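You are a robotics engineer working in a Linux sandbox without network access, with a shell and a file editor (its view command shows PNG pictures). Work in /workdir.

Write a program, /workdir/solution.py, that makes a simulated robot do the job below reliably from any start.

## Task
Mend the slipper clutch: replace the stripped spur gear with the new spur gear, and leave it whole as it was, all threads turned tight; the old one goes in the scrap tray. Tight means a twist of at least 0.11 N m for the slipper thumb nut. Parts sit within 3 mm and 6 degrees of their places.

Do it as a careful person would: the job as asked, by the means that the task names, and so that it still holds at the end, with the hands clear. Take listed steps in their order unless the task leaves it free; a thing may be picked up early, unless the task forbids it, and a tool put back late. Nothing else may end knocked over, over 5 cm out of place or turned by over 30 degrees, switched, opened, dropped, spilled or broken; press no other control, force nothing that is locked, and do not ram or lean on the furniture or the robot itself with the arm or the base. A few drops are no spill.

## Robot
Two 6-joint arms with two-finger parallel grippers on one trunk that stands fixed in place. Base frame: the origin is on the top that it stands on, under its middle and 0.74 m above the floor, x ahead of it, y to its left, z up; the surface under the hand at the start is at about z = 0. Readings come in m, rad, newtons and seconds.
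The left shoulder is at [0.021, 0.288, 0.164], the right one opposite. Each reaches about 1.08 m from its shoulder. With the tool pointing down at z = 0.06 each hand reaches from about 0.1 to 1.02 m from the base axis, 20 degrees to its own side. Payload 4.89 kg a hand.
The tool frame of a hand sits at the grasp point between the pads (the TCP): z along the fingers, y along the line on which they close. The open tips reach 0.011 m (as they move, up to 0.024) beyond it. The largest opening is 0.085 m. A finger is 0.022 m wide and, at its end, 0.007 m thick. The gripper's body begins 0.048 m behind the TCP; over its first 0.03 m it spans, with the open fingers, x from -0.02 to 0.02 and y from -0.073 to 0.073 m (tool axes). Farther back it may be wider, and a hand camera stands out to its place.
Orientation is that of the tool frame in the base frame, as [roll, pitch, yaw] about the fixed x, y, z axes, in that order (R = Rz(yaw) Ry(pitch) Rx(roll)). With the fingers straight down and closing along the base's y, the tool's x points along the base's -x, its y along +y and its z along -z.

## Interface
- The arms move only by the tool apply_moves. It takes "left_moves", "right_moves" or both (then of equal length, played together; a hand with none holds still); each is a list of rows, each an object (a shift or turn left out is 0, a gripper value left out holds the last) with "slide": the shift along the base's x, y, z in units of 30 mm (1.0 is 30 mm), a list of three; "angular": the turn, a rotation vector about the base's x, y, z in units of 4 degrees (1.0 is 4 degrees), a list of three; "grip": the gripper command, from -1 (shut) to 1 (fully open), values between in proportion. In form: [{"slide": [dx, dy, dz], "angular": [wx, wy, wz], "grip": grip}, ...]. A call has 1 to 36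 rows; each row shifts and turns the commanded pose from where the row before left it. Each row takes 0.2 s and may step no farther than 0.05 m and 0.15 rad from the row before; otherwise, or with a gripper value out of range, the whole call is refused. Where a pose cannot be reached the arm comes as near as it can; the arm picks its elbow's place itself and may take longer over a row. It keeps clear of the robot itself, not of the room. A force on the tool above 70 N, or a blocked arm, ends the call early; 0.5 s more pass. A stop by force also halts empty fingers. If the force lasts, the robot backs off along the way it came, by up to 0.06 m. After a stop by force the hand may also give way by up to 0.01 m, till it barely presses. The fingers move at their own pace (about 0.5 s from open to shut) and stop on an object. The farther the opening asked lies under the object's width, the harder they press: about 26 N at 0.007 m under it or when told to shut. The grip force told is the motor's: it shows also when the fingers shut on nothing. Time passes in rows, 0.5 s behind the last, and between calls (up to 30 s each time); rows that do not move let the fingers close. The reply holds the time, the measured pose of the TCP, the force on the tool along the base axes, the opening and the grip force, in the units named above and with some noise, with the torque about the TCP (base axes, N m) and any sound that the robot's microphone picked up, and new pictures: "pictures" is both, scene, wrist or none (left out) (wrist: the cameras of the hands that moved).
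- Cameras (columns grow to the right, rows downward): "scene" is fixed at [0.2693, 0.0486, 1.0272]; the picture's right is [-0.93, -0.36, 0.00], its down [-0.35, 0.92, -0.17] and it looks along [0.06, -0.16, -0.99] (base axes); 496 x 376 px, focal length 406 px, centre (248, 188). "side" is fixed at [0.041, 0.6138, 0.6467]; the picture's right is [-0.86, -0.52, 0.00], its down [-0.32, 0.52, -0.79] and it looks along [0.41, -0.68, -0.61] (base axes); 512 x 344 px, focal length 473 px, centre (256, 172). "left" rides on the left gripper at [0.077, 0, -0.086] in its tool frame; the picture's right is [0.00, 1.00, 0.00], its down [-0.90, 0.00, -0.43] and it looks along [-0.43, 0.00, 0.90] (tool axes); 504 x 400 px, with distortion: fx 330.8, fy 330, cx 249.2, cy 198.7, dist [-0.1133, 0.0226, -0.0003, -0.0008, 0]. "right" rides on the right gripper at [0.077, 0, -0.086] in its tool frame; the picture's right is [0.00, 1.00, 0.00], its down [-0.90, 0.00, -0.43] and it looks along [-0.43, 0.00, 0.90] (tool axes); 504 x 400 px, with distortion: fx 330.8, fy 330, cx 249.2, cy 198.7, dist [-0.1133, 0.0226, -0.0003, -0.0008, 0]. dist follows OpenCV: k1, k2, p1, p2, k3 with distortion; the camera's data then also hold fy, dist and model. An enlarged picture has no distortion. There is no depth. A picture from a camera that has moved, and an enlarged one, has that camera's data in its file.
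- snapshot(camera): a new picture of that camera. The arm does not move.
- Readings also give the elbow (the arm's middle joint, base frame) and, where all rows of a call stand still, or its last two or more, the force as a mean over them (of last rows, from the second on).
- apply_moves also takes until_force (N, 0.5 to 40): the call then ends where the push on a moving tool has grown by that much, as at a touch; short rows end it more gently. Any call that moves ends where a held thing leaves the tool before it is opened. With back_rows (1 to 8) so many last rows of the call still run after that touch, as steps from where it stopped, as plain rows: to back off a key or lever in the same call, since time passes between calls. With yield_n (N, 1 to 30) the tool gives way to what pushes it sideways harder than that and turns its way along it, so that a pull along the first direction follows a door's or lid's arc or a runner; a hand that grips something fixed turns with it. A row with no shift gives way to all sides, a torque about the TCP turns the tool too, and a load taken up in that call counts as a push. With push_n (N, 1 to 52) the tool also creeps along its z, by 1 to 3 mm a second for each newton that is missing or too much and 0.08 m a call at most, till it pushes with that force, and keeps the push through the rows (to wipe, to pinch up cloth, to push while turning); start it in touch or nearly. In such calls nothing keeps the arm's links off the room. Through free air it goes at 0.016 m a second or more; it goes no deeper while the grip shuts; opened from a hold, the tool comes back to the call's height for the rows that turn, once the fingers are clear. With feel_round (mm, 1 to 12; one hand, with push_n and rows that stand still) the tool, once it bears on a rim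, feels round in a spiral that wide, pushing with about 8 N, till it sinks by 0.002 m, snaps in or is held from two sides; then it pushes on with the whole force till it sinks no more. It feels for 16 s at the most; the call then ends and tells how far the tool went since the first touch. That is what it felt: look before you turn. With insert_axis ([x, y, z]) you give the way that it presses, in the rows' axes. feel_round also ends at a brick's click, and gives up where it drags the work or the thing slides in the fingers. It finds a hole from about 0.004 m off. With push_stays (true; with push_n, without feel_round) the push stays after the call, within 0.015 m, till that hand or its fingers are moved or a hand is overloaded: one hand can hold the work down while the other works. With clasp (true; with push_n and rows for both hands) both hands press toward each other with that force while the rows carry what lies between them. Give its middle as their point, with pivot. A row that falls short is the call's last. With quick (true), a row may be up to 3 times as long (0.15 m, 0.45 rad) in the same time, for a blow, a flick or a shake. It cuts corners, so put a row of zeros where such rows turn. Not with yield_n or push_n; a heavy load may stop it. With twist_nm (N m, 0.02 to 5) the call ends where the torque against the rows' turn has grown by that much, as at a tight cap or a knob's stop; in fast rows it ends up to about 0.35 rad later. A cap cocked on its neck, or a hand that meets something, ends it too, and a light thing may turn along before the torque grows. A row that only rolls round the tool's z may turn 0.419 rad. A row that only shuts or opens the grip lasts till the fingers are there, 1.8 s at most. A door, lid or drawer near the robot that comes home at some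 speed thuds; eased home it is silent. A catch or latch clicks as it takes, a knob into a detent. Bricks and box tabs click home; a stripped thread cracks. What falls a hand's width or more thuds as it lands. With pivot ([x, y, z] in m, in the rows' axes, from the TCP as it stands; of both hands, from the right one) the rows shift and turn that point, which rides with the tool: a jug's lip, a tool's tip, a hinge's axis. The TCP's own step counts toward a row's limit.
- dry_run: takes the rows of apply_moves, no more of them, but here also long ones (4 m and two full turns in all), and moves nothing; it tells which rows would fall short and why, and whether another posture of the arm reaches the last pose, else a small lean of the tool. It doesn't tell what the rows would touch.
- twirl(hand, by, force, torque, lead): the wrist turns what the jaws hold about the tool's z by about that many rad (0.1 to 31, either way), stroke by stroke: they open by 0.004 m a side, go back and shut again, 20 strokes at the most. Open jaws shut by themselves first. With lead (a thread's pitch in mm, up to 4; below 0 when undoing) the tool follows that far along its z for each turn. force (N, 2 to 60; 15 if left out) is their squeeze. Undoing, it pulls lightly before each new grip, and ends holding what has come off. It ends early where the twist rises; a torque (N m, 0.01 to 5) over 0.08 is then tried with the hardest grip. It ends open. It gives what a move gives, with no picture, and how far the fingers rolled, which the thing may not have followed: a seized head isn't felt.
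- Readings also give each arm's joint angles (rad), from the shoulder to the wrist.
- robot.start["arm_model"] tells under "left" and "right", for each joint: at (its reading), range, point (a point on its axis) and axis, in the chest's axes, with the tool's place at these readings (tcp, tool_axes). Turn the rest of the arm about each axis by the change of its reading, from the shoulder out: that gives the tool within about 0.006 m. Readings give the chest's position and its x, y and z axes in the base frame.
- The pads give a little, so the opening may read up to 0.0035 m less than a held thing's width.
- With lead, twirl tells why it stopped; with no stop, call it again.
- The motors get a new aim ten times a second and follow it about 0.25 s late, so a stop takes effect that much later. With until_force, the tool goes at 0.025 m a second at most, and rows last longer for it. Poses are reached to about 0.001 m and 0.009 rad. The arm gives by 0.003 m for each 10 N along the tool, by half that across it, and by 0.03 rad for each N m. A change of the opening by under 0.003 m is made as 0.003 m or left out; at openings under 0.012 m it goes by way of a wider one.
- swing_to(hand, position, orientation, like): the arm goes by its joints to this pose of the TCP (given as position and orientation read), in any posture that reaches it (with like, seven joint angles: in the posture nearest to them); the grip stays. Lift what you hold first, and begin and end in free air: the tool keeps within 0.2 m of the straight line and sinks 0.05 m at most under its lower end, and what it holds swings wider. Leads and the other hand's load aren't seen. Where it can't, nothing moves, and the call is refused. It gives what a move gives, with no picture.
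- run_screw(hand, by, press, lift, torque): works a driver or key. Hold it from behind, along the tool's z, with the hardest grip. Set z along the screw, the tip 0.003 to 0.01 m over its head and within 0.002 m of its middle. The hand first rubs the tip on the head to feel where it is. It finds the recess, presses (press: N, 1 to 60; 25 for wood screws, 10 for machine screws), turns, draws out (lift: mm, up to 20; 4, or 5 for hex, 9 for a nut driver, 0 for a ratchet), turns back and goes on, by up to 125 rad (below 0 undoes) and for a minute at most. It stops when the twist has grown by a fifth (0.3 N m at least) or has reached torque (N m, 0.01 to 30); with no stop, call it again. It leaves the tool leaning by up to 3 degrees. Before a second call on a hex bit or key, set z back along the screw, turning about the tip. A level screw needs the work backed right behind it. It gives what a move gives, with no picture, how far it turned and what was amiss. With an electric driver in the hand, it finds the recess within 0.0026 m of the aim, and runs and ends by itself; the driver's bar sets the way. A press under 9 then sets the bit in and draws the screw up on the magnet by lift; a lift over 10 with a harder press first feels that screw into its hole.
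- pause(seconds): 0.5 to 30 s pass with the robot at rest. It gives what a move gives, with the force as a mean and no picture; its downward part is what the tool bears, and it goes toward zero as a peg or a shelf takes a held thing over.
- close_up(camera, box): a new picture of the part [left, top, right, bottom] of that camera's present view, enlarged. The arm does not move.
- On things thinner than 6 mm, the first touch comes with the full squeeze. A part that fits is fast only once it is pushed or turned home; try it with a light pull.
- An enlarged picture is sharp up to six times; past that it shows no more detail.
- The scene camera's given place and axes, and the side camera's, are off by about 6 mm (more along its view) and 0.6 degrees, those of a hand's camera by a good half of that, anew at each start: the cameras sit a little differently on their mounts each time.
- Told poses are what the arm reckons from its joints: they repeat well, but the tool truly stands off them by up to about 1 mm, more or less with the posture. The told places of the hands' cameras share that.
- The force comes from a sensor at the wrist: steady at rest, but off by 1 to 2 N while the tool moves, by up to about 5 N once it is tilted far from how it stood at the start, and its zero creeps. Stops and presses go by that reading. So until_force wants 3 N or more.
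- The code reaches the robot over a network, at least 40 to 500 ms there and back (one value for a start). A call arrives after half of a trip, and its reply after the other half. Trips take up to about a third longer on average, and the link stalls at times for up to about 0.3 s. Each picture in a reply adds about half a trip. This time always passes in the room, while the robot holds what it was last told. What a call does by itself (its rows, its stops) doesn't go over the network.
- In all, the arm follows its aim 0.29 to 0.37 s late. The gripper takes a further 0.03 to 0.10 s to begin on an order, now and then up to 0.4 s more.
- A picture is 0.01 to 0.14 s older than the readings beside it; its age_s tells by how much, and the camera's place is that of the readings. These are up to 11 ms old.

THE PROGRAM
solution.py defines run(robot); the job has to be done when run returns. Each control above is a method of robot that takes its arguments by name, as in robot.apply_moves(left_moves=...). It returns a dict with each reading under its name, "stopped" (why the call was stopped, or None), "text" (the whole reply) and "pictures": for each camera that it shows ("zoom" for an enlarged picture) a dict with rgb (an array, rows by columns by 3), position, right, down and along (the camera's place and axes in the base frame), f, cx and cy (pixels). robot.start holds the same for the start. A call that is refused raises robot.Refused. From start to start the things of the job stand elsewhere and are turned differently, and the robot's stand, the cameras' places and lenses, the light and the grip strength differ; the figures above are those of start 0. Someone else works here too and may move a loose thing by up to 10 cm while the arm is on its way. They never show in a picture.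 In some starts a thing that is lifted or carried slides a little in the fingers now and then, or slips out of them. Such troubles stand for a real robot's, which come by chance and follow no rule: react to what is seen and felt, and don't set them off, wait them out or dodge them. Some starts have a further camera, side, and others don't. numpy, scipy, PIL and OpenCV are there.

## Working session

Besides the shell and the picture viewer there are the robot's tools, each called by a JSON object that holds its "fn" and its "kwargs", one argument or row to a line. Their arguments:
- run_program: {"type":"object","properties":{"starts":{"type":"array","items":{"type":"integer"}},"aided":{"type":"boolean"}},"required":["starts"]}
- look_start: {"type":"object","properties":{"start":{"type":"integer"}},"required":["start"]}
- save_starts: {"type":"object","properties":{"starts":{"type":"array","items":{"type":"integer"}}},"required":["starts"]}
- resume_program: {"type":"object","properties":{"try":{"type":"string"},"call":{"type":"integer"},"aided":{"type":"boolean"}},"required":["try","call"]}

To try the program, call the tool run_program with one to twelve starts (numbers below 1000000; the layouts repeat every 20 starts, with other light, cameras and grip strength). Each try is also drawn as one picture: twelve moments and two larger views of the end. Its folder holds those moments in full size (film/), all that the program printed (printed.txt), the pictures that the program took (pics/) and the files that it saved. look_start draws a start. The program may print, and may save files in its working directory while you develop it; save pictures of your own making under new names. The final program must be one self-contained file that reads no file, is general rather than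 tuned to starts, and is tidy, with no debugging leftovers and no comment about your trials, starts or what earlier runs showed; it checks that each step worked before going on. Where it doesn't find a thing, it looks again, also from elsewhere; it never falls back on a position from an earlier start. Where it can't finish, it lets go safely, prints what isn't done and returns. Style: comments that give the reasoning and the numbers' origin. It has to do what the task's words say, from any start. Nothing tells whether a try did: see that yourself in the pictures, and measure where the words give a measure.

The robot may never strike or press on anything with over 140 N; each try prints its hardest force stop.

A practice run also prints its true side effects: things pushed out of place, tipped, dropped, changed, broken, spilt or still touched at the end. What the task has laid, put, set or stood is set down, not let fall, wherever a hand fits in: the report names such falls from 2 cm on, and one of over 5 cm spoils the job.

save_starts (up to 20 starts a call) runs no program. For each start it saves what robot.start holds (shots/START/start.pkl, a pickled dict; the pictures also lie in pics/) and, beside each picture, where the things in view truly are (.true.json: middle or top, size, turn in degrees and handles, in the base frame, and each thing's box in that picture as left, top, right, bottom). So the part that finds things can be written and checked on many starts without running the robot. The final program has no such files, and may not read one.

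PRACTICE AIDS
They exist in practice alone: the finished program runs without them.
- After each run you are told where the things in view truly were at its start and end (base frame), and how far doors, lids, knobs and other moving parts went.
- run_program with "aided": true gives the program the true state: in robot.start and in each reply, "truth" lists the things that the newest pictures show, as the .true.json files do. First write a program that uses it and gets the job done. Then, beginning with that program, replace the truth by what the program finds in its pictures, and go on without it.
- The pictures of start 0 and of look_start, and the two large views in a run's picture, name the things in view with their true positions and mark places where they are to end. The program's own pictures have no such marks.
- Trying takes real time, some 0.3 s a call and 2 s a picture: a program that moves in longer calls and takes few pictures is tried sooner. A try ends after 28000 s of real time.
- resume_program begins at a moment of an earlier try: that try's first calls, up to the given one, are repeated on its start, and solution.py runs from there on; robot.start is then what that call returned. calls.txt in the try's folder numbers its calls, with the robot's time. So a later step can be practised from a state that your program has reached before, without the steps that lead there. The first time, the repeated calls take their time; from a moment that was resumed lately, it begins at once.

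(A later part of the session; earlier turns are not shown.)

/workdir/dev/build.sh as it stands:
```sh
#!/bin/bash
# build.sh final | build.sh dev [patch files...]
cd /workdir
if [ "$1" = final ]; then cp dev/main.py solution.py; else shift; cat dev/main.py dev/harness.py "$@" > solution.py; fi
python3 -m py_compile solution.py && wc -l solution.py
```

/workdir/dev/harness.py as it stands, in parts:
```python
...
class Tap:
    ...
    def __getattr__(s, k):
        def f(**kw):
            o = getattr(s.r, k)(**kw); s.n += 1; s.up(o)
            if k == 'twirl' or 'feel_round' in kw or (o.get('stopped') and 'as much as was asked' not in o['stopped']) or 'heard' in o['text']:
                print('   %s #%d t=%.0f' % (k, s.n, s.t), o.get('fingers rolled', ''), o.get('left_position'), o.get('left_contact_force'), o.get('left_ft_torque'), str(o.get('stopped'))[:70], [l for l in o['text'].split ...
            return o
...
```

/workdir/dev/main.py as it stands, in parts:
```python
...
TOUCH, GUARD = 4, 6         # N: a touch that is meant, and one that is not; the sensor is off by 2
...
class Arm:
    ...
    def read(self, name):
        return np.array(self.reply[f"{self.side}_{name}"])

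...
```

{"fn": "run_program", "kwargs": {
  "starts": [21,26,30,31,32,33,34,35,36,37,38,39],
  "aided": true
}}

```text
start 21: the program ran to its end; ended at 794 s after 300 calls; force stops 0; side effects: none; picture: runs/017_start21/film.png
truly, at the start (base frame, m): new spur gear middle [0.212, 0.117, 0.02], turned -90.0 degrees; slipper plate middle [0.212, -0.018, 0.093], turned -90.0 degrees; slipper spring middle [0.212, -0.018, 0.105], turned -90.0 degrees; slipper thumb nut middle [0.212, -0.018, 0.119], turned -90.0 degrees; stripped spur gear middle [0.212, -0.018, 0.085], turned -90.0 degrees; scrap tray top [0.212, -0.178, 0.013], turned -90.0 degrees; leaflet middle [0.473, -0.027, 0.133], turned -96.0 degrees; scrap tray middle [0.212, -0.178, 0.018], turned -90.0 degrees
truly, at the end (base frame, m): new spur gear middle [0.212, -0.018, 0.085], turned -90.0 degrees; slipper plate middle [0.212, -0.017, 0.093], turned -90.0 degrees; slipper spring middle [0.212, -0.019, 0.105], turned -89.0 degrees; slipper thumb nut middle [0.212, -0.018, 0.119], turned 56.0 degrees; stripped spur gear middle [0.209, -0.176, 0.016], turned 0.0 degrees; scrap tray top [0.212, -0.176, 0.013], turned -90.0 degrees; clamped gearbox middle [0.204, -0.022, 0.065], turned -90.0 degrees; leaflet middle [0.473, -0.027, 0.133], turned -96.0 degrees; repair board middle [0.212, -0.018, 0.012], turned -90.0 degrees; scrap tray middle [0.212, -0.176, 0.018], turned -90.0 degrees
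The clutch is mended.
END t=794 calls=300 cpu=15

start 26: the program ran to its end; ended at 756 s after 318 calls; force stops 0; side effects: none; picture: runs/017_start26/film.png
truly, at the start (base frame, m): new spur gear middle [0.162, 0.167, 0.02], turned -90.0 degrees; slipper plate middle [0.162, 0.032, 0.093], turned -90.0 degrees; slipper thumb nut middle [0.162, 0.032, 0.119], turned -90.0 degrees; stripped spur gear middle [0.162, 0.032, 0.085], turned -90.0 degrees; scrap tray top [0.162, -0.128, 0.013], turned -90.0 degrees; leaflet middle [0.425, 0.037, 0.133], turned -84.0 degrees; clamped gearbox middle [0.154, 0.028, 0.065], turned -90.0 degrees; scrap tray middle [0.162, -0.128, 0.018], turned -90.0 degrees
truly, at the end (base frame, m): new spur gear middle [0.162, 0.033, 0.085], turned -91.0 degrees; slipper plate middle [0.162, 0.033, 0.093], turned -90.0 degrees; slipper thumb nut middle [0.162, 0.033, 0.119], turned 60.0 degrees; stripped spur gear middle [0.158, -0.127, 0.016], turned 0.0 degrees; scrap tray top [0.162, -0.128, 0.013], turned -90.0 degrees; clamped gearbox middle [0.154, 0.029, 0.065], turned -91.0 degrees; leaflet middle [0.425, 0.037, 0.133], turned -84.0 degrees; repair board middle [0.162, 0.032, 0.012], turned -90.0 degrees; scrap tray middle [0.162, -0.128, 0.018], turned -90.0 degrees
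The clutch is mended.
END t=756 calls=318 cpu=25

start 30: the program ran to its end; ended at 784 s after 311 calls; force stops 0; side effects: none; picture: runs/017_start30/film.png
truly, at the start (base frame, m): new spur gear middle [0.312, 0.117, 0.02], turned -90.0 degrees; slipper plate middle [0.312, -0.018, 0.093], turned -90.0 degrees; slipper spring middle [0.312, -0.018, 0.105], turned -90.0 degrees; slipper thumb nut middle [0.312, -0.018, 0.119], turned -90.0 degrees; stripped spur gear middle [0.312, -0.018, 0.085], turned -90.0 degrees; scrap tray top [0.312, -0.178, 0.013], turned -90.0 degrees; leaflet middle [0.535, 0.083, 0.133], turned -92.0 degrees; scrap tray middle [0.312, -0.178, 0.018], turned -90.0 degrees; clamped gearbox middle [0.304, -0.022, 0.065], turned -90.0 degrees; repair board middle [0.312, -0.018, 0.012], turned -90.0 degrees
truly, at the end (base frame, m): new spur gear middle [0.312, -0.018, 0.085], turned -90.0 degrees; slipper plate middle [0.312, -0.017, 0.093], turned -78.0 degrees; slipper spring middle [0.312, -0.018, 0.105], turned -46.0 degrees; slipper thumb nut middle [0.312, -0.017, 0.119], turned 60.0 degrees; stripped spur gear middle [0.309, -0.179, 0.016], turned 0.0 degrees; scrap tray top [0.313, -0.179, 0.013], turned -90.0 degrees; clamped gearbox middle [0.304, -0.021, 0.065], turned -90.0 degrees; leaflet middle [0.535, 0.083, 0.133], turned -92.0 degrees; repair board middle [0.313, -0.018, 0.012], turned -90.0 degrees; scrap tray middle [0.313, -0.179, 0.018], turned -90.0 degrees
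The clutch is mended.
END t=784 calls=311 cpu=16

start 31: the program ran to its end; ended at 790 s after 306 calls; force stops 0; side effects: none; picture: runs/017_start31/film.png
truly, at the start (base frame, m): new spur gear middle [0.312, 0.217, 0.02], turned -90.0 degrees; slipper plate middle [0.312, 0.082, 0.093], turned -90.0 degrees; slipper spring middle [0.312, 0.082, 0.105], turned -90.0 degrees; slipper thumb nut middle [0.312, 0.082, 0.119], turned -90.0 degrees; stripped spur gear middle [0.312, 0.082, 0.085], turned -90.0 degrees; scrap tray top [0.312, -0.078, 0.013], turned -90.0 degrees; leaflet middle [0.581, 0.149, 0.133], turned -78.0 degrees; scrap tray middle [0.312, -0.078, 0.018], turned -90.0 degrees; clamped gearbox middle [0.304, 0.078, 0.065], turned -90.0 degrees; repair board middle [0.312, 0.082, 0.012], turned -90.0 degrees
truly, at the end (base frame, m): new spur gear middle [0.311, 0.083, 0.085], turned -90.0 degrees; slipper plate middle [0.312, 0.083, 0.093], turned -90.0 degrees; slipper spring middle [0.312, 0.082, 0.105], turned -90.0 degrees; slipper thumb nut middle [0.312, 0.083, 0.119], turned 59.0 degrees; stripped spur gear middle [0.312, -0.076, 0.016], turned 0.0 degrees; scrap tray top [0.312, -0.077, 0.013], turned -90.0 degrees; clamped gearbox middle [0.304, 0.079, 0.065], turned -90.0 degrees; leaflet middle [0.581, 0.149, 0.133], turned -78.0 degrees; repair board middle [0.312, 0.082, 0.012], turned -90.0 degrees; scrap tray middle [0.312, -0.077, 0.018], turned -90.0 degrees
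The clutch is mended.
END t=790 calls=306 cpu=16

start 32: the program ran to its end; ended at 818 s after 341 calls; force stops 0; side effects: none; picture: runs/017_start32/film.png
truly, at the start (base frame, m): new spur gear middle [0.212, 0.217, 0.02], turned -90.0 degrees; slipper plate middle [0.212, 0.082, 0.093], turned -90.0 degrees; slipper thumb nut middle [0.212, 0.082, 0.119], turned -90.0 degrees; stripped spur gear middle [0.212, 0.082, 0.085], turned -90.0 degrees; scrap tray top [0.212, -0.078, 0.013], turned -90.0 degrees; leaflet middle [0.461, 0.152, 0.133], turned -96.0 degrees; clamped gearbox middle [0.204, 0.078, 0.065], turned -90.0 degrees; scrap tray middle [0.212, -0.078, 0.018], turned -90.0 degrees; repair board middle [0.212, 0.082, 0.012], turned -90.0 degrees
truly, at the end (base frame, m): new spur gear middle [0.211, 0.083, 0.085], turned -81.0 degrees; slipper plate middle [0.211, 0.083, 0.093], turned -124.0 degrees; slipper thumb nut middle [0.211, 0.083, 0.119], turned 37.0 degrees; stripped spur gear middle [0.208, -0.078, 0.016], turned 0.0 degrees; scrap tray top [0.212, -0.078, 0.013], turned -90.0 degrees; clamped gearbox middle [0.203, 0.079, 0.065], turned -90.0 degrees; leaflet middle [0.461, 0.152, 0.133], turned -96.0 degrees; repair board middle [0.212, 0.082, 0.012], turned -90.0 degrees; scrap tray middle [0.212, -0.078, 0.018], turned -90.0 degrees
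fitting the plate: the plate is not where it should be
The clutch is mended.
END t=818 calls=341 cpu=18

start 33: the program ran to its end; ended at 780 s after 313 calls; force stops 0; side effects: none; picture: runs/017_start33/film.png
truly, at the start (base frame, m): new spur gear middle [0.262, 0.217, 0.02], turned -90.0 degrees; slipper plate middle [0.262, 0.082, 0.093], turned -90.0 degrees; slipper thumb nut middle [0.262, 0.082, 0.119], turned -90.0 degrees; stripped spur gear middle [0.262, 0.082, 0.085], turned -90.0 degrees; scrap tray top [0.262, -0.078, 0.013], turned -90.0 degrees; leaflet middle [0.537, 0.02, 0.133], turned -99.0 degrees; scrap tray middle [0.262, -0.078, 0.018], turned -90.0 degrees; clamped gearbox middle [0.254, 0.078, 0.065], turned -90.0 degrees; repair board middle [0.262, 0.082, 0.012], turned -90.0 degrees
truly, at the end (base frame, m): new spur gear middle [0.261, 0.083, 0.085], turned -90.0 degrees; slipper plate middle [0.262, 0.082, 0.093], turned -90.0 degrees; slipper thumb nut middle [0.261, 0.082, 0.119], turned 69.0 degrees; stripped spur gear middle [0.257, -0.077, 0.016], turned 0.0 degrees; scrap tray top [0.262, -0.077, 0.013], turned -90.0 degrees; clamped gearbox middle [0.253, 0.078, 0.065], turned -90.0 degrees; repair board middle [0.262, 0.082, 0.012], turned -90.0 degrees; leaflet middle [0.537, 0.02, 0.133], turned -99.0 degrees; scrap tray middle [0.262, -0.077, 0.018], turned -90.0 degrees
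The clutch is mended.
END t=780 calls=313 cpu=25

start 34: the program ran to its end; ended at 846 s after 296 calls; force stops 0; side effects: none; picture: runs/017_start34/film.png
truly, at the start (base frame, m): new spur gear middle [0.262, 0.217, 0.02], turned -90.0 degrees; slipper plate middle [0.262, 0.082, 0.093], turned -90.0 degrees; slipper thumb nut middle [0.262, 0.082, 0.119], turned -90.0 degrees; stripped spur gear middle [0.262, 0.082, 0.085], turned -90.0 degrees; scrap tray top [0.262, -0.078, 0.013], turned -90.0 degrees; leaflet middle [0.494, 0.152, 0.133], turned -87.0 degrees; scrap tray middle [0.262, -0.078, 0.018], turned -90.0 degrees
truly, at the end (base frame, m): new spur gear middle [0.26, 0.082, 0.085], turned -89.0 degrees; slipper plate middle [0.261, 0.082, 0.093], turned -90.0 degrees; slipper thumb nut middle [0.261, 0.082, 0.119], turned 61.0 degrees; stripped spur gear middle [0.26, -0.079, 0.016], turned 0.0 degrees; scrap tray top [0.262, -0.078, 0.013], turned -90.0 degrees; clamped gearbox middle [0.253, 0.078, 0.065], turned -90.0 degrees; leaflet middle [0.494, 0.152, 0.133], turned -87.0 degrees; repair board middle [0.261, 0.082, 0.012], turned -90.0 degrees; scrap tray middle [0.262, -0.078, 0.018], turned -90.0 degrees
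The clutch is mended.
END t=846 calls=296 cpu=25

start 35: the program ran to its end; ended at 805 s after 306 calls; force stops 0; side effects: none; picture: runs/017_start35/film.png
truly, at the start (base frame, m): new spur gear middle [0.212, 0.217, 0.02], turned -90.0 degrees; slipper plate middle [0.212, 0.082, 0.093], turned -90.0 degrees; slipper thumb nut middle [0.212, 0.082, 0.119], turned -90.0 degrees; stripped spur gear middle [0.212, 0.082, 0.085], turned -90.0 degrees; scrap tray top [0.212, -0.078, 0.013], turned -90.0 degrees; leaflet middle [0.464, 0.134, 0.133], turned -88.0 degrees; clamped gearbox middle [0.204, 0.078, 0.065], turned -90.0 degrees; scrap tray middle [0.212, -0.078, 0.018], turned -90.0 degrees
truly, at the end (base frame, m): new spur gear middle [0.212, 0.082, 0.085], turned -90.0 degrees; slipper plate middle [0.212, 0.082, 0.093], turned -90.0 degrees; slipper thumb nut middle [0.212, 0.082, 0.119], turned 56.0 degrees; stripped spur gear middle [0.209, -0.079, 0.016], turned 0.0 degrees; scrap tray top [0.212, -0.078, 0.013], turned -90.0 degrees; clamped gearbox middle [0.204, 0.078, 0.065], turned -90.0 degrees; leaflet middle [0.464, 0.134, 0.133], turned -88.0 degrees; repair board middle [0.212, 0.082, 0.012], turned -90.0 degrees; scrap tray middle [0.212, -0.078, 0.018], turned -90.0 degrees
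The clutch is mended.
END t=805 calls=306 cpu=16

start 36: the program ran to its end; ended at 753 s after 318 calls; force stops 0; side effects: none; picture: runs/017_start36/film.png
truly, at the start (base frame, m): new spur gear middle [0.262, 0.067, 0.02], turned -90.0 degrees; slipper plate middle [0.262, -0.068, 0.093], turned -90.0 degrees; slipper spring middle [0.262, -0.068, 0.105], turned -90.0 degrees; slipper thumb nut middle [0.262, -0.068, 0.119], turned -90.0 degrees; stripped spur gear middle [0.262, -0.068, 0.085], turned -90.0 degrees; scrap tray top [0.262, -0.228, 0.013], turned -90.0 degrees; leaflet middle [0.491, -0.194, 0.133], turned -93.0 degrees; scrap tray middle [0.262, -0.228, 0.018], turned -90.0 degrees
truly, at the end (base frame, m): new spur gear middle [0.262, -0.068, 0.085], turned -91.0 degrees; slipper plate middle [0.263, -0.068, 0.093], turned -90.0 degrees; slipper spring middle [0.263, -0.069, 0.105], turned -90.0 degrees; slipper thumb nut middle [0.262, -0.068, 0.119], turned 61.0 degrees; stripped spur gear middle [0.26, -0.227, 0.016], turned 0.0 degrees; scrap tray top [0.262, -0.228, 0.013], turned -90.0 degrees; clamped gearbox middle [0.254, -0.072, 0.065], turned -90.0 degrees; leaflet middle [0.491, -0.194, 0.133], turned -93.0 degrees; repair board middle [0.262, -0.068, 0.012], turned -90.0 degrees; scrap tray middle [0.262, -0.228, 0.018], turned -90.0 degrees
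The clutch is mended.
END t=753 calls=318 cpu=15

start 37: the program ran to its end; ended at 772 s after 313 calls; force stops 0; side effects: none; picture: runs/017_start37/film.png
truly, at the start (base frame, m): new spur gear middle [0.312, 0.167, 0.02], turned -90.0 degrees; slipper plate middle [0.312, 0.032, 0.093], turned -90.0 degrees; slipper thumb nut middle [0.312, 0.032, 0.119], turned -90.0 degrees; stripped spur gear middle [0.312, 0.032, 0.085], turned -90.0 degrees; scrap tray top [0.312, -0.128, 0.013], turned -90.0 degrees; leaflet middle [0.536, 0.016, 0.133], turned -93.0 degrees; scrap tray middle [0.312, -0.128, 0.018], turned -90.0 degrees; clamped gearbox middle [0.304, 0.028, 0.065], turned -90.0 degrees; repair board middle [0.312, 0.032, 0.012], turned -90.0 degrees
truly, at the end (base frame, m): new spur gear middle [0.311, 0.032, 0.085], turned -90.0 degrees; slipper plate middle [0.311, 0.032, 0.093], turned -90.0 degrees; slipper spring middle [0.31, 0.033, 0.105], turned -45.0 degrees; slipper thumb nut middle [0.312, 0.032, 0.119], turned 55.0 degrees; stripped spur gear middle [0.306, -0.128, 0.016], turned 0.0 degrees; scrap tray top [0.312, -0.128, 0.013], turned -90.0 degrees; clamped gearbox middle [0.304, 0.028, 0.065], turned -90.0 degrees; leaflet middle [0.536, 0.016, 0.133], turned -93.0 degrees; repair board middle [0.312, 0.032, 0.012], turned -90.0 degrees; scrap tray middle [0.312, -0.128, 0.018], turned -90.0 degrees
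The clutch is mended.
END t=772 calls=313 cpu=25

start 38: the program ran to its end; ended at 796 s after 311 calls; force stops 0; side effects: none; picture: runs/017_start38/film.png
truly, at the start (base frame, m): new spur gear middle [0.312, 0.067, 0.02], turned -90.0 degrees; slipper plate middle [0.312, -0.068, 0.093], turned -90.0 degrees; slipper thumb nut middle [0.312, -0.068, 0.119], turned -90.0 degrees; stripped spur gear middle [0.312, -0.068, 0.085], turned -90.0 degrees; scrap tray top [0.312, -0.228, 0.013], turned -90.0 degrees; leaflet middle [0.592, -0.091, 0.133], turned -97.0 degrees; clamped gearbox middle [0.304, -0.072, 0.065], turned -90.0 degrees
truly, at the end (base frame, m): new spur gear middle [0.313, -0.068, 0.085], turned -90.0 degrees; slipper plate middle [0.313, -0.067, 0.093], turned -90.0 degrees; slipper thumb nut middle [0.312, -0.068, 0.119], turned 62.0 degrees; stripped spur gear middle [0.309, -0.227, 0.016], turned 0.0 degrees; scrap tray top [0.312, -0.227, 0.013], turned -90.0 degrees; clamped gearbox middle [0.304, -0.072, 0.065], turned -90.0 degrees; repair board middle [0.312, -0.068, 0.012], turned -90.0 degrees; leaflet middle [0.592, -0.091, 0.133], turned -97.0 degrees; scrap tray middle [0.312, -0.227, 0.018], turned -90.0 degrees
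fitting the spring: the hand was stopped on its way
The clutch is mended.
END t=796 calls=311 cpu=15

start 39: the program ran to its end; ended at 910 s after 350 calls; force stops 0; side effects: none; picture: runs/017_start39/film.png
truly, at the start (base frame, m): new spur gear middle [0.212, 0.217, 0.02], turned -90.0 degrees; slipper plate middle [0.212, 0.082, 0.093], turned -90.0 degrees; slipper spring middle [0.212, 0.082, 0.105], turned -90.0 degrees; slipper thumb nut middle [0.212, 0.082, 0.119], turned -90.0 degrees; stripped spur gear middle [0.212, 0.082, 0.085], turned -90.0 degrees; scrap tray top [0.212, -0.078, 0.013], turned -90.0 degrees; leaflet middle [0.48, 0.048, 0.133], turned -90.0 degrees
truly, at the end (base frame, m): new spur gear middle [0.211, 0.083, 0.085], turned -90.0 degrees; slipper plate middle [0.211, 0.083, 0.093], turned -90.0 degrees; slipper spring middle [0.211, 0.083, 0.105], turned -90.0 degrees; slipper thumb nut middle [0.211, 0.083, 0.119], turned 53.0 degrees; stripped spur gear middle [0.209, -0.077, 0.016], turned -1.0 degrees; scrap tray top [0.212, -0.078, 0.013], turned -90.0 degrees; clamped gearbox middle [0.203, 0.079, 0.065], turned -90.0 degrees; leaflet middle [0.48, 0.048, 0.133], turned -90.0 degrees; repair board middle [0.212, 0.082, 0.012], turned -90.0 degrees; scrap tray middle [0.212, -0.078, 0.018], turned -90.0 degrees
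fitting the spring: the hand was stopped on its way
screwing on the thumb nut: the thumb nut shifted in the fingers
The clutch is mended.
END t=910 calls=350 cpu=17
```

```bash
cd /workdir && grep -H twists runs/017*/out.txt | sed 's/runs.//'; echo; for s in 32 38 39; do echo == $s; grep -B5 -A6 -E "^(fitting|screwing)" runs/017_start$s/out.txt | cut -c1-180; done
```

```text
017_start21/out.txt:   twists [0.0, 0.06, -0.01, 0.16, 0.19] 0.01
017_start26/out.txt:   twists [0.0, 0.03, 0.16, 0.22] 0.025
017_start30/out.txt:   twists [0.0, 0.12, 0.18, 0.2] 0.022500000000000003
017_start31/out.txt:   twists [0.0, 0.16, 0.14, 0.24] 0.025
017_start32/out.txt:   twists [0.0, 0.16, 0.16, 0.2] 0.005
017_start33/out.txt:   twists [0.0, 0.18, 0.24] -0.005
017_start34/out.txt:   twists [0.0, 0.13, 0.17, 0.19] -0.0125
017_start35/out.txt:   twists [0.0, 0.11, 0.02, 0.17, 0.22] 0.01
017_start36/out.txt:   twists [0.0, 0.14, 0.17, 0.2] 0.01
017_start37/out.txt:   twists [0.0, -0.01, 0.15, 0.17, 0.19] 0.03
017_start38/out.txt:   twists [0.0, 0.15, 0.19, 0.21] 0.04
017_start39/out.txt:   twists [0.0, 0.16, 0.12, -0.02, 0.12, 0.24] -0.015

== 32
  see #176 t=416 hub -> [-0.3  0.2 79. ] tilt 0 yaw 0 sc 0.71
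  see #178 t=418 new gear -> [ -0.9   1.5 134.6] tilt 0 yaw 27 sc 0.70 | err [-0.5  0.3  0.6] tilt 0
  see #188 t=437 new gear -> [-0.5 -0.  85. ] tilt 0 yaw -9 sc 0.67 | err [-0.1 -0.3  0. ] tilt 0
  plan_grasp #189 t=437 plate -> [ 64.6 -94.7  33.5] tilt 180 yaw 90 sc 0.00 0.0460
  see #194 t=446 plate -> None
fitting the plate: the plate is not where it should be
  identify #199 t=453 plate -> [  72.3 -136.4   13.8] tilt 1 yaw 0 sc 0.83 | err [-0.3 -1.6 -0.2] tilt 0
  measure #210 t=465 plate -> [  72.4 -135.3   13. ] tilt 0 yaw 0 sc 0.68 | err [-0.2 -0.6 -1. ] tilt 0
  plan_grasp #211 t=465 plate -> [  72.4 -135.3   33. ] tilt 180 yaw 135 sc 0.00 0.0460
  see #216 t=478 plate -> [  72.6 -135.1   13. ] tilt 0 yaw 0 sc 0.79 | err [ 0.  -0.4 -1. ] tilt 0
  see #218 t=481 plate -> [  72.7 -135.3   13. ] tilt 0 yaw 0 sc 0.77 | err [ 0.1 -0.6 -1. ] tilt 0
  see #226 t=498 new gear -> [-0.7  0.3 85. ] tilt 0 yaw -9 sc 0.69 | err [-0.3  0.   0. ] tilt 0
== 38
  see #192 t=470 plate -> [  0.5  -0.4 128. ] tilt 0 yaw 0 sc 0.78 | err [ 0.5 -1.5 -2. ] tilt 0
  see #200 t=486 plate -> [-0.   0.5 93.5] tilt 0 yaw 0 sc 0.69 | err [ 0.9 -0.5 -0.5] tilt 0
  plan_grasp #201 t=486 spring -> [75.1 94.8 34.3] tilt 180 yaw 135 sc 0.00 0.0280
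  see #206 t=496 spring -> [75.5 94.8 16. ] tilt 0 yaw 0 sc 0.91 | err [ 0.5 -0.3  0. ] tilt 0
  see #208 t=499 spring -> [75.  95.2 16. ] tilt 0 yaw 0 sc 0.78 | err [-0.1  0.2  0. ] tilt 0
fitting the spring: the hand was stopped on its way
  see #220 t=520 plate -> [-0.1  0.8 93.5] tilt 0 yaw 0 sc 0.72 | err [ 0.9 -0.2 -0.5] tilt 0
  see #222 t=522 spring -> [  0.1   0.9 134.2] tilt 0 yaw -44 sc 0.72 | err [-0.   0.7  0.2] tilt 0
  see #227 t=533 spring -> [ -0.3  -0.5 105. ] tilt 0 yaw 0 sc 0.83 | err [0.6 0.3 0. ] tilt 0
  plan_grasp #228 t=533 thumb nut -> [-70.  107.8  35.3] tilt 180 yaw 90 sc 0.00 0.0380
  see #233 t=542 thumb nut -> [-69.9 107.6  16. ] tilt 0 yaw 0 sc 0.73 | err [-0.   0.4  0. ] tilt 0
  see #235 t=546 thumb nut -> [-70.  107.7  16. ] tilt 0 yaw 0 sc 0.84 | err [-0.2  0.4  0. ] tilt 0
== 39
  see #199 t=512 plate -> [  0.1  -1.1 127.4] tilt 1 yaw 0 sc 0.75 | err [-0.2 -0.9 -1.6] tilt 0
  see #208 t=530 plate -> [-0.3  0.3 93.5] tilt 0 yaw 0 sc 0.70 | err [-0.6 -0.5 -0.5] tilt 0
  plan_grasp #209 t=530 spring -> [ 74.9 -34.4  34.3] tilt 180 yaw 180 sc 0.00 0.0280
  see #214 t=542 spring -> [ 74.6 -34.4  16. ] tilt 0 yaw 0 sc 0.87 | err [ 0.3 -0.3  0. ] tilt 0
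  see #216 t=546 spring -> [ 74.6 -34.1  16. ] tilt 0 yaw 0 sc 0.77 | err [0.3 0.1 0. ] tilt 0
fitting the spring: the hand was stopped on its way
  see #232 t=574 plate -> [-0.3  0.3 93.5] tilt 0 yaw 0 sc 0.73 | err [-0.6 -0.5 -0.5] tilt 0
  see #234 t=576 spring -> [ -0.8   0.6 134.7] tilt 0 yaw -90 sc 0.72 | err [-0.5  0.1  0.7] tilt 0
  see #243 t=593 spring -> [  0.1  -0.5 105. ] tilt 0 yaw 0 sc 0.81 | err [-0.5 -0.1  0. ] tilt 0
  plan_grasp #244 t=593 thumb nut -> [ 70.  109.9  35.3] tilt 180 yaw 90 sc 0.00 0.0380
  see #249 t=604 thumb nut -> [ 70.  110.1  16. ] tilt 0 yaw 0 sc 0.77 | err [ 0.4 -0.5  0. ] tilt 0
  see #251 t=608 thumb nut -> [ 70.2 110.4  16. ] tilt 0 yaw 0 sc 0.85 | err [ 0.6 -0.2  0. ] tilt 0
  see #258 t=624 plate -> [ 0.3 -0.  93.5] tilt 0 yaw 0 sc 0.64 | err [-0.4 -0.6 -0.5] tilt 0
  see #260 t=627 thumb nut -> [ -0.6  -0.7 134.5] tilt 1 yaw -0 sc 0.76 | err [ 0.  -1.3 -0.5] tilt 1
  set_down #269 t=645 [ 70.  110.4  36.5] tilt 180 yaw 90 sc 0.00 -> [ 69.1 108.9  15.1] tilt 1 yaw 0 sc 0.00
  see #270 t=645 thumb nut -> [ 69.3 110.4  16. ] tilt 0 yaw 0 sc 0.76 | err [-0.1 -0.1  0. ] tilt 0
screwing on the thumb nut: the thumb nut shifted in the fingers
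  plan_grasp #272 t=647 thumb nut -> [ 69.3 110.4  35.3] tilt 180 yaw 90 sc 0.00 0.0380
  see #277 t=657 thumb nut -> [ 69.4 110.4  16. ] tilt 0 yaw 0 sc 0.76 | err [-0.  -0.1  0. ] tilt 0
  see #279 t=661 thumb nut -> [ 69.3 110.5  16. ] tilt 0 yaw 0 sc 0.89 | err [-0. -0.  0.] tilt 0
  see #290 t=682 plate -> [-0.2  0.2 93.5] tilt 0 yaw 0 sc 0.64 | err [-0.6 -0.3 -0.5] tilt 0
  see #292 t=684 thumb nut -> [  0.1  -0.6 133.9] tilt 1 yaw -0 sc 0.71 | err [-0.5 -0.9 -1.1] tilt 0
   apply_moves #299 t=698  [0.2108, 0.0822, 0.1422] [-0.1, -0.6, 0.4] [0.07, -0.06, 0.03] stopped in row 3 (left hand): it sank and bears again, or is held from 
```

```bash
cd /workdir && python3 - <<'EOF'
h=open('dev/harness.py').read()
h=h.replace("""(o.get('stopped') and 'as much as was asked' not in o['stopped'])""","""(o.get('stopped') and not ('as much as was asked' in o['stopped'] and kw.get('until_force') == TOUCH))""")
open('dev/harness.py','w').write(h)
EOF
dev/build.sh dev dev/p_drop.py
```

```text
1351 solution.py
```

{"fn": "run_program", "kwargs": {
  "starts": [40,41,42,43,44,45,46,47,48,49],
  "aided": true
}}

```text
start 40: the program ran to its end; ended at 1182 s after 501 calls; force stops 0; side effects: none; picture: runs/018_start40/film.png
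truly, at the start (base frame, m): new spur gear middle [0.262, 0.117, 0.02], turned -90.0 degrees; slipper plate middle [0.262, -0.018, 0.093], turned -90.0 degrees; slipper thumb nut middle [0.262, -0.018, 0.119], turned -90.0 degrees; stripped spur gear middle [0.262, -0.018, 0.085], turned -90.0 degrees; scrap tray top [0.262, -0.178, 0.013], turned -90.0 degrees; leaflet middle [0.517, 0.057, 0.133], turned -88.0 degrees
truly, at the end (base frame, m): new spur gear middle [0.261, -0.017, 0.085], turned -90.0 degrees; slipper plate middle [0.261, -0.017, 0.093], turned -105.0 degrees; slipper thumb nut middle [0.261, -0.018, 0.119], turned 59.0 degrees; stripped spur gear middle [0.259, -0.176, 0.016], turned 157.0 degrees; scrap tray top [0.262, -0.177, 0.013], turned -90.0 degrees; clamped gearbox middle [0.253, -0.022, 0.065], turned -90.0 degrees; leaflet middle [0.517, 0.057, 0.133], turned -88.0 degrees; repair board middle [0.262, -0.018, 0.012], turned -90.0 degrees; scrap tray middle [0.262, -0.177, 0.018], turned -90.0 degrees
PLAN {'plate': 3, 'stripped gear': 3}
taking off the plate: the plate slipped out of the fingers
DROP plate at [ 65. 187.  80.] call 178
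taking off the plate: the plate slipped out of the fingers
DROP stripped gear at [  -2. -159.   65.] call 267
putting the stripped gear in the tray: the stripped gear slipped out of the fingers
The clutch is mended.
END t=1182 calls=501 cpu=68

start 41: the program ran to its end; ended at 1077 s after 471 calls; force stops 0; side effects: none; picture: runs/018_start41/film.png
truly, at the start (base frame, m): new spur gear middle [0.212, 0.117, 0.02], turned -90.0 degrees; slipper plate middle [0.212, -0.018, 0.093], turned -90.0 degrees; slipper spring middle [0.212, -0.018, 0.105], turned -90.0 degrees; slipper thumb nut middle [0.212, -0.018, 0.119], turned -90.0 degrees; stripped spur gear middle [0.212, -0.018, 0.085], turned -90.0 degrees; scrap tray top [0.212, -0.178, 0.013], turned -90.0 degrees; leaflet middle [0.473, -0.027, 0.133], turned -96.0 degrees; scrap tray middle [0.212, -0.178, 0.018], turned -90.0 degrees
truly, at the end (base frame, m): new spur gear middle [0.212, -0.017, 0.085], turned -90.0 degrees; slipper plate middle [0.212, -0.017, 0.093], turned -90.0 degrees; slipper spring middle [0.211, -0.018, 0.105], turned -143.0 degrees; slipper thumb nut middle [0.212, -0.017, 0.119], turned 98.0 degrees; stripped spur gear middle [0.211, -0.178, 0.016], turned 1.0 degrees; scrap tray top [0.212, -0.178, 0.013], turned -90.0 degrees; clamped gearbox middle [0.204, -0.021, 0.065], turned -90.0 degrees; leaflet middle [0.473, -0.027, 0.133], turned -96.0 degrees; repair board middle [0.212, -0.018, 0.012], turned -90.0 degrees; scrap tray middle [0.212, -0.178, 0.018], turned -90.0 degrees
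PLAN {'spring': 5, 'thumb nut': 1}
DROP thumb nut at [ 57.  88. 176.] call 71
taking off the thumb nut: the thumb nut slipped out of the fingers
fitting the spring: the hand was stopped on its way
DROP spring at [ 11.  -5. 213.] call 259
fitting the spring: the spring slipped out of the fingers
fitting the spring: the spring is not where it should be
The clutch is mended.
END t=1077 calls=471 cpu=63

start 42: the program ran to its end; ended at 928 s after 345 calls; force stops 0; side effects: none; picture: runs/018_start42/film.png
truly, at the start (base frame, m): new spur gear middle [0.312, 0.217, 0.02], turned -90.0 degrees; slipper plate middle [0.312, 0.082, 0.093], turned -90.0 degrees; slipper thumb nut middle [0.312, 0.082, 0.119], turned -90.0 degrees; stripped spur gear middle [0.312, 0.082, 0.085], turned -90.0 degrees; scrap tray top [0.312, -0.078, 0.013], turned -90.0 degrees; leaflet middle [0.559, 0.176, 0.133], turned -85.0 degrees; scrap tray middle [0.312, -0.078, 0.018], turned -90.0 degrees; clamped gearbox middle [0.304, 0.078, 0.065], turned -90.0 degrees; repair board middle [0.312, 0.082, 0.012], turned -90.0 degrees
truly, at the end (base frame, m): new spur gear middle [0.313, 0.082, 0.085], turned 89.0 degrees; slipper plate middle [0.313, 0.083, 0.093], turned -90.0 degrees; slipper spring middle [0.313, 0.082, 0.105], turned -90.0 degrees; slipper thumb nut middle [0.312, 0.082, 0.119], turned 64.0 degrees; stripped spur gear middle [0.309, -0.078, 0.016], turned 0.0 degrees; scrap tray top [0.312, -0.078, 0.013], turned -90.0 degrees; clamped gearbox middle [0.304, 0.078, 0.065], turned -90.0 degrees; leaflet middle [0.559, 0.176, 0.133], turned -85.0 degrees; repair board middle [0.312, 0.082, 0.012], turned -90.0 degrees; scrap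 tray middle [0.312, -0.078, 0.018], turned -90.0 degrees
PLAN {'plate': 7, 'new gear': 2}
DROP new gear at [ -1.  70. 207.] call 171
fitting the new gear: the new gear slipped out of the fingers
fitting the new gear: the hand was stopped on its way
DROP plate at [ -1.   1. 133.] call 242
The clutch is mended.
END t=928 calls=345 cpu=19

start 43: the program ran to its end; ended at 914 s after 388 calls; force stops 0; side effects: none; picture: runs/018_start43/film.png
truly, at the start (base frame, m): new spur gear middle [0.212, 0.067, 0.02], turned -90.0 degrees; slipper plate middle [0.212, -0.068, 0.093], turned -90.0 degrees; slipper thumb nut middle [0.212, -0.068, 0.119], turned -90.0 degrees; stripped spur gear middle [0.212, -0.068, 0.085], turned -90.0 degrees; scrap tray top [0.212, -0.228, 0.013], turned -90.0 degrees; leaflet middle [0.469, -0.166, 0.133], turned -97.0 degrees
truly, at the end (base frame, m): new spur gear middle [0.212, -0.068, 0.085], turned -90.0 degrees; slipper plate middle [0.212, -0.067, 0.093], turned -90.0 degrees; slipper thumb nut middle [0.212, -0.067, 0.119], turned -129.0 degrees; stripped spur gear middle [0.216, -0.237, 0.016], turned -124.0 degrees; scrap tray top [0.212, -0.235, 0.013], turned -89.0 degrees; clamped gearbox middle [0.204, -0.071, 0.065], turned -91.0 degrees; repair board middle [0.212, -0.068, 0.012], turned -90.0 degrees; leaflet middle [0.469, -0.166, 0.133], turned -97.0 degrees; scrap tray middle [0.212, -0.235, 0.018], turned -89.0 degrees
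PLAN {'stripped gear': 1, 'new gear': 1}
DROP stripped gear at [ -1. -60. 176.] call 139
putting the stripped gear in the tray: the stripped gear slipped out of the fingers
DROP new gear at [  0. 136. 189.] call 207
fitting the new gear: the new gear slipped out of the fingers
The clutch is mended.
END t=914 calls=388 cpu=25

start 44: the program ran to its end; ended at 918 s after 372 calls; force stops 0; side effects: none; picture: runs/018_start44/film.png
truly, at the start (base frame, m): new spur gear middle [0.162, 0.117, 0.02], turned -90.0 degrees; slipper plate middle [0.162, -0.018, 0.093], turned -90.0 degrees; slipper thumb nut middle [0.162, -0.018, 0.119], turned -90.0 degrees; stripped spur gear middle [0.162, -0.018, 0.085], turned -90.0 degrees; scrap tray top [0.162, -0.178, 0.013], turned -90.0 degrees; leaflet middle [0.435, 0.084, 0.133], turned -103.0 degrees
truly, at the end (base frame, m): new spur gear middle [0.162, -0.017, 0.085], turned -90.0 degrees; slipper plate middle [0.162, -0.017, 0.093], turned -90.0 degrees; slipper thumb nut middle [0.162, -0.017, 0.119], turned -128.0 degrees; stripped spur gear middle [0.161, -0.178, 0.016], turned 0.0 degrees; scrap tray top [0.162, -0.178, 0.013], turned -90.0 degrees; clamped gearbox middle [0.154, -0.021, 0.065], turned -90.0 degrees; repair board middle [0.162, -0.018, 0.012], turned -90.0 degrees; leaflet middle [0.435, 0.084, 0.133], turned -103.0 degrees; scrap tray middle [0.162, -0.178, 0.018], turned -90.0 degrees
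PLAN {'spring': 4, 'thumb nut': 4}
DROP spring at [ 76. -35. 191.] call 218
fitting the spring: the spring slipped out of the fingers
DROP thumb nut at [ 71. 109. 201.] call 275
screwing on the thumb nut: the thumb nut slipped out of the fingers
The clutch is mended.
END t=918 calls=372 cpu=23

start 45: the program ran to its end; ended at 955 s after 469 calls; force stops 0; side effects: none; picture: runs/018_start45/film.png
truly, at the start (base frame, m): new spur gear middle [0.162, 0.217, 0.02], turned -90.0 degrees; slipper plate middle [0.162, 0.082, 0.093], turned -90.0 degrees; slipper thumb nut middle [0.162, 0.082, 0.119], turned -90.0 degrees; stripped spur gear middle [0.162, 0.082, 0.085], turned -90.0 degrees; scrap tray top [0.162, -0.078, 0.013], turned -90.0 degrees; leaflet middle [0.451, 0.085, 0.133], turned -86.0 degrees; clamped gearbox middle [0.154, 0.078, 0.065], turned -90.0 degrees; repair board middle [0.162, 0.082, 0.012], turned -90.0 degrees; scrap tray middle [0.162, -0.078, 0.018], turned -90.0 degrees
truly, at the end (base frame, m): new spur gear middle [0.163, 0.084, 0.085], turned -90.0 degrees; slipper plate middle [0.163, 0.084, 0.093], turned -145.0 degrees; slipper thumb nut middle [0.163, 0.083, 0.119], turned 73.0 degrees; stripped spur gear middle [0.157, -0.08, 0.016], turned 152.0 degrees; scrap tray top [0.162, -0.08, 0.013], turned -90.0 degrees; clamped gearbox middle [0.155, 0.079, 0.065], turned -90.0 degrees; repair board middle [0.162, 0.082, 0.012], turned -90.0 degrees; leaflet middle [0.451, 0.085, 0.133], turned -86.0 degrees; scrap tray middle [0.162, -0.08, 0.018], turned -90.0 degrees
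PLAN {'stripped gear': 3, 'thumb nut': 3}
finding the gearbox: the views of the thumb nut do not agree
DROP stripped gear at [  -4. -159.   47.] call 172
putting the stripped gear in the tray: the stripped gear slipped out of the fingers
fitting the plate: the plate is not where it should be
DROP thumb nut at [ 69.  95. 122.] call 370
screwing on the thumb nut: the thumb nut slipped out of the fingers
The clutch is mended.
END t=955 calls=469 cpu=54

start 46: the program ran to its end; ended at 1617 s after 936 calls; force stops 0; side effects: none; picture: runs/018_start46/film.png
truly, at the start (base frame, m): new spur gear middle [0.162, 0.167, 0.02], turned -90.0 degrees; slipper plate middle [0.162, 0.032, 0.093], turned -90.0 degrees; slipper spring middle [0.162, 0.032, 0.105], turned -90.0 degrees; slipper thumb nut middle [0.162, 0.032, 0.119], turned -90.0 degrees; stripped spur gear middle [0.162, 0.032, 0.085], turned -90.0 degrees; scrap tray top [0.162, -0.128, 0.013], turned -90.0 degrees; leaflet middle [0.425, 0.037, 0.133], turned -84.0 degrees
truly, at the end (base frame, m): new spur gear middle [0.161, 0.032, 0.085], turned -90.0 degrees; slipper plate middle [0.162, 0.032, 0.094], turned 157.0 degrees; slipper spring middle [0.299, -0.001, 0.007], turned 133.0 degrees; slipper thumb nut middle [0.231, 0.14, 0.016], turned 90.0 degrees; stripped spur gear middle [0.16, -0.128, 0.016], turned 0.0 degrees; scrap tray top [0.162, -0.128, 0.013], turned -90.0 degrees; clamped gearbox middle [0.154, 0.029, 0.065], turned -90.0 degrees; repair board middle [0.162, 0.032, 0.012], turned -90.0 degrees; scrap tray middle [0.162, -0.128, 0.018], turned -90.0 degrees; leaflet middle [0.425, 0.037, 0.133], turned -84.0 degrees
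PLAN {'plate': 5, 'spring': 1}
DROP spring at [ 66. -30. 175.] call 95
taking off the spring: the spring slipped out of the fingers
DROP plate at [ 29. -43. 214.] call 238
fitting the plate: the plate slipped out of the fingers
fitting the spring: the spring is not where it should be
fitting the spring: the spring is not in any picture
fitting the spring: the spring is not in any picture
fitting the spring: the spring is not in any picture
fitting the spring: the hand was stopped on its way
fitting the spring: the spring is not in any picture
fitting the spring: the spring is not in any picture
Not done: fitting the spring; screwing on the thumb nut; tightening the thumb nut; checking the tray
END t=1617 calls=936 cpu=282

start 47: the program ran to its end; ended at 888 s after 380 calls; force stops 0; side effects: none; picture: runs/018_start47/film.png
truly, at the start (base frame, m): new spur gear middle [0.262, 0.117, 0.02], turned -90.0 degrees; slipper plate middle [0.262, -0.018, 0.093], turned -90.0 degrees; slipper thumb nut middle [0.262, -0.018, 0.119], turned -90.0 degrees; stripped spur gear middle [0.262, -0.018, 0.085], turned -90.0 degrees; scrap tray top [0.262, -0.178, 0.013], turned -90.0 degrees; leaflet middle [0.547, 0.012, 0.133], turned -94.0 degrees
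truly, at the end (base frame, m): new spur gear middle [0.262, -0.016, 0.085], turned 90.0 degrees; slipper plate middle [0.262, -0.017, 0.093], turned -81.0 degrees; slipper thumb nut middle [0.262, -0.017, 0.119], turned 39.0 degrees; stripped spur gear middle [0.26, -0.177, 0.016], turned 56.0 degrees; scrap tray top [0.262, -0.177, 0.013], turned -90.0 degrees; clamped gearbox middle [0.254, -0.021, 0.065], turned -90.0 degrees; repair board middle [0.262, -0.018, 0.012], turned -90.0 degrees; leaflet middle [0.547, 0.012, 0.133], turned -94.0 degrees; scrap tray middle [0.262, -0.177, 0.018], turned -90.0 degrees
PLAN {'stripped gear': 1, 'new gear': 2}
DROP stripped gear at [  1. -78. 174.] call 139
putting the stripped gear in the tray: the stripped gear slipped out of the fingers
DROP new gear at [  0.  57. 208.] call 200
fitting the new gear: the new gear slipped out of the fingers
The clutch is mended.
END t=888 calls=380 cpu=22

start 48: the program ran to its end; ended at 967 s after 391 calls; force stops 0; side effects: none; picture: runs/018_start48/film.png
truly, at the start (base frame, m): new spur gear middle [0.162, 0.167, 0.02], turned -90.0 degrees; slipper plate middle [0.162, 0.032, 0.093], turned -90.0 degrees; slipper thumb nut middle [0.162, 0.032, 0.119], turned -90.0 degrees; stripped spur gear middle [0.162, 0.032, 0.085], turned -90.0 degrees; scrap tray top [0.162, -0.128, 0.013], turned -90.0 degrees; leaflet middle [0.411, 0.147, 0.133], turned -84.0 degrees; scrap tray middle [0.162, -0.128, 0.018], turned -90.0 degrees; clamped gearbox middle [0.154, 0.028, 0.065], turned -90.0 degrees
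truly, at the end (base frame, m): new spur gear middle [0.162, 0.032, 0.085], turned -90.0 degrees; slipper plate middle [0.162, 0.032, 0.093], turned -90.0 degrees; slipper thumb nut middle [0.162, 0.033, 0.119], turned -161.0 degrees; stripped spur gear middle [0.157, -0.128, 0.016], turned -11.0 degrees; scrap tray top [0.162, -0.129, 0.013], turned -90.0 degrees; clamped gearbox middle [0.154, 0.029, 0.065], turned -90.0 degrees; repair board middle [0.162, 0.032, 0.012], turned -90.0 degrees; leaflet middle [0.411, 0.147, 0.133], turned -84.0 degrees; scrap tray middle [0.162, -0.129, 0.018], turned -90.0 degrees
PLAN {'spring': 8, 'thumb nut': 3}
DROP thumb nut at [ 69. 110.  88.] call 249
screwing on the thumb nut: the thumb nut slipped out of the fingers
screwing on the thumb nut: nothing is under the thumb nut
The clutch is mended.
END t=967 calls=391 cpu=51

start 49: the program ran to its end; ended at 1199 s after 519 calls; force stops 0; side effects: none; picture: runs/018_start49/film.png
truly, at the start (base frame, m): new spur gear middle [0.262, 0.167, 0.02], turned -90.0 degrees; slipper plate middle [0.262, 0.032, 0.093], turned -90.0 degrees; slipper spring middle [0.262, 0.032, 0.105], turned -90.0 degrees; slipper thumb nut middle [0.262, 0.032, 0.119], turned -90.0 degrees; stripped spur gear middle [0.262, 0.032, 0.085], turned -90.0 degrees; scrap tray top [0.262, -0.128, 0.013], turned -90.0 degrees; leaflet middle [0.493, 0.123, 0.133], turned -93.0 degrees; scrap tray middle [0.262, -0.128, 0.018], turned -90.0 degrees; clamped gearbox middle [0.254, 0.028, 0.065], turned -90.0 degrees
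truly, at the end (base frame, m): new spur gear middle [0.261, 0.033, 0.085], turned -90.0 degrees; slipper plate middle [0.261, 0.034, 0.093], turned -91.0 degrees; slipper spring middle [0.261, 0.033, 0.105], turned -91.0 degrees; slipper thumb nut middle [0.261, 0.033, 0.119], turned 61.0 degrees; stripped spur gear middle [0.261, -0.127, 0.016], turned 0.0 degrees; scrap tray top [0.262, -0.127, 0.013], turned -90.0 degrees; clamped gearbox middle [0.253, 0.029, 0.065], turned -91.0 degrees; leaflet middle [0.493, 0.123, 0.133], turned -93.0 degrees; repair board middle [0.262, 0.032, 0.012], turned -90.0 degrees; scrap tray middle [0.262, -0.127, 0.018], turned -90.0 degrees
PLAN {'plate': 2, 'new gear': 2}
finding the gearbox: the views of the thumb nut do not agree
DROP plate at [ 67. 186.  97.] call 139
taking off the plate: the plate slipped out of the fingers
taking off the plate: the plate is not in any picture
DROP new gear at [ -1.  87. 205.] call 333
fitting the new gear: the new gear slipped out of the fingers
The clutch is mended.
END t=1199 calls=519 cpu=95
```

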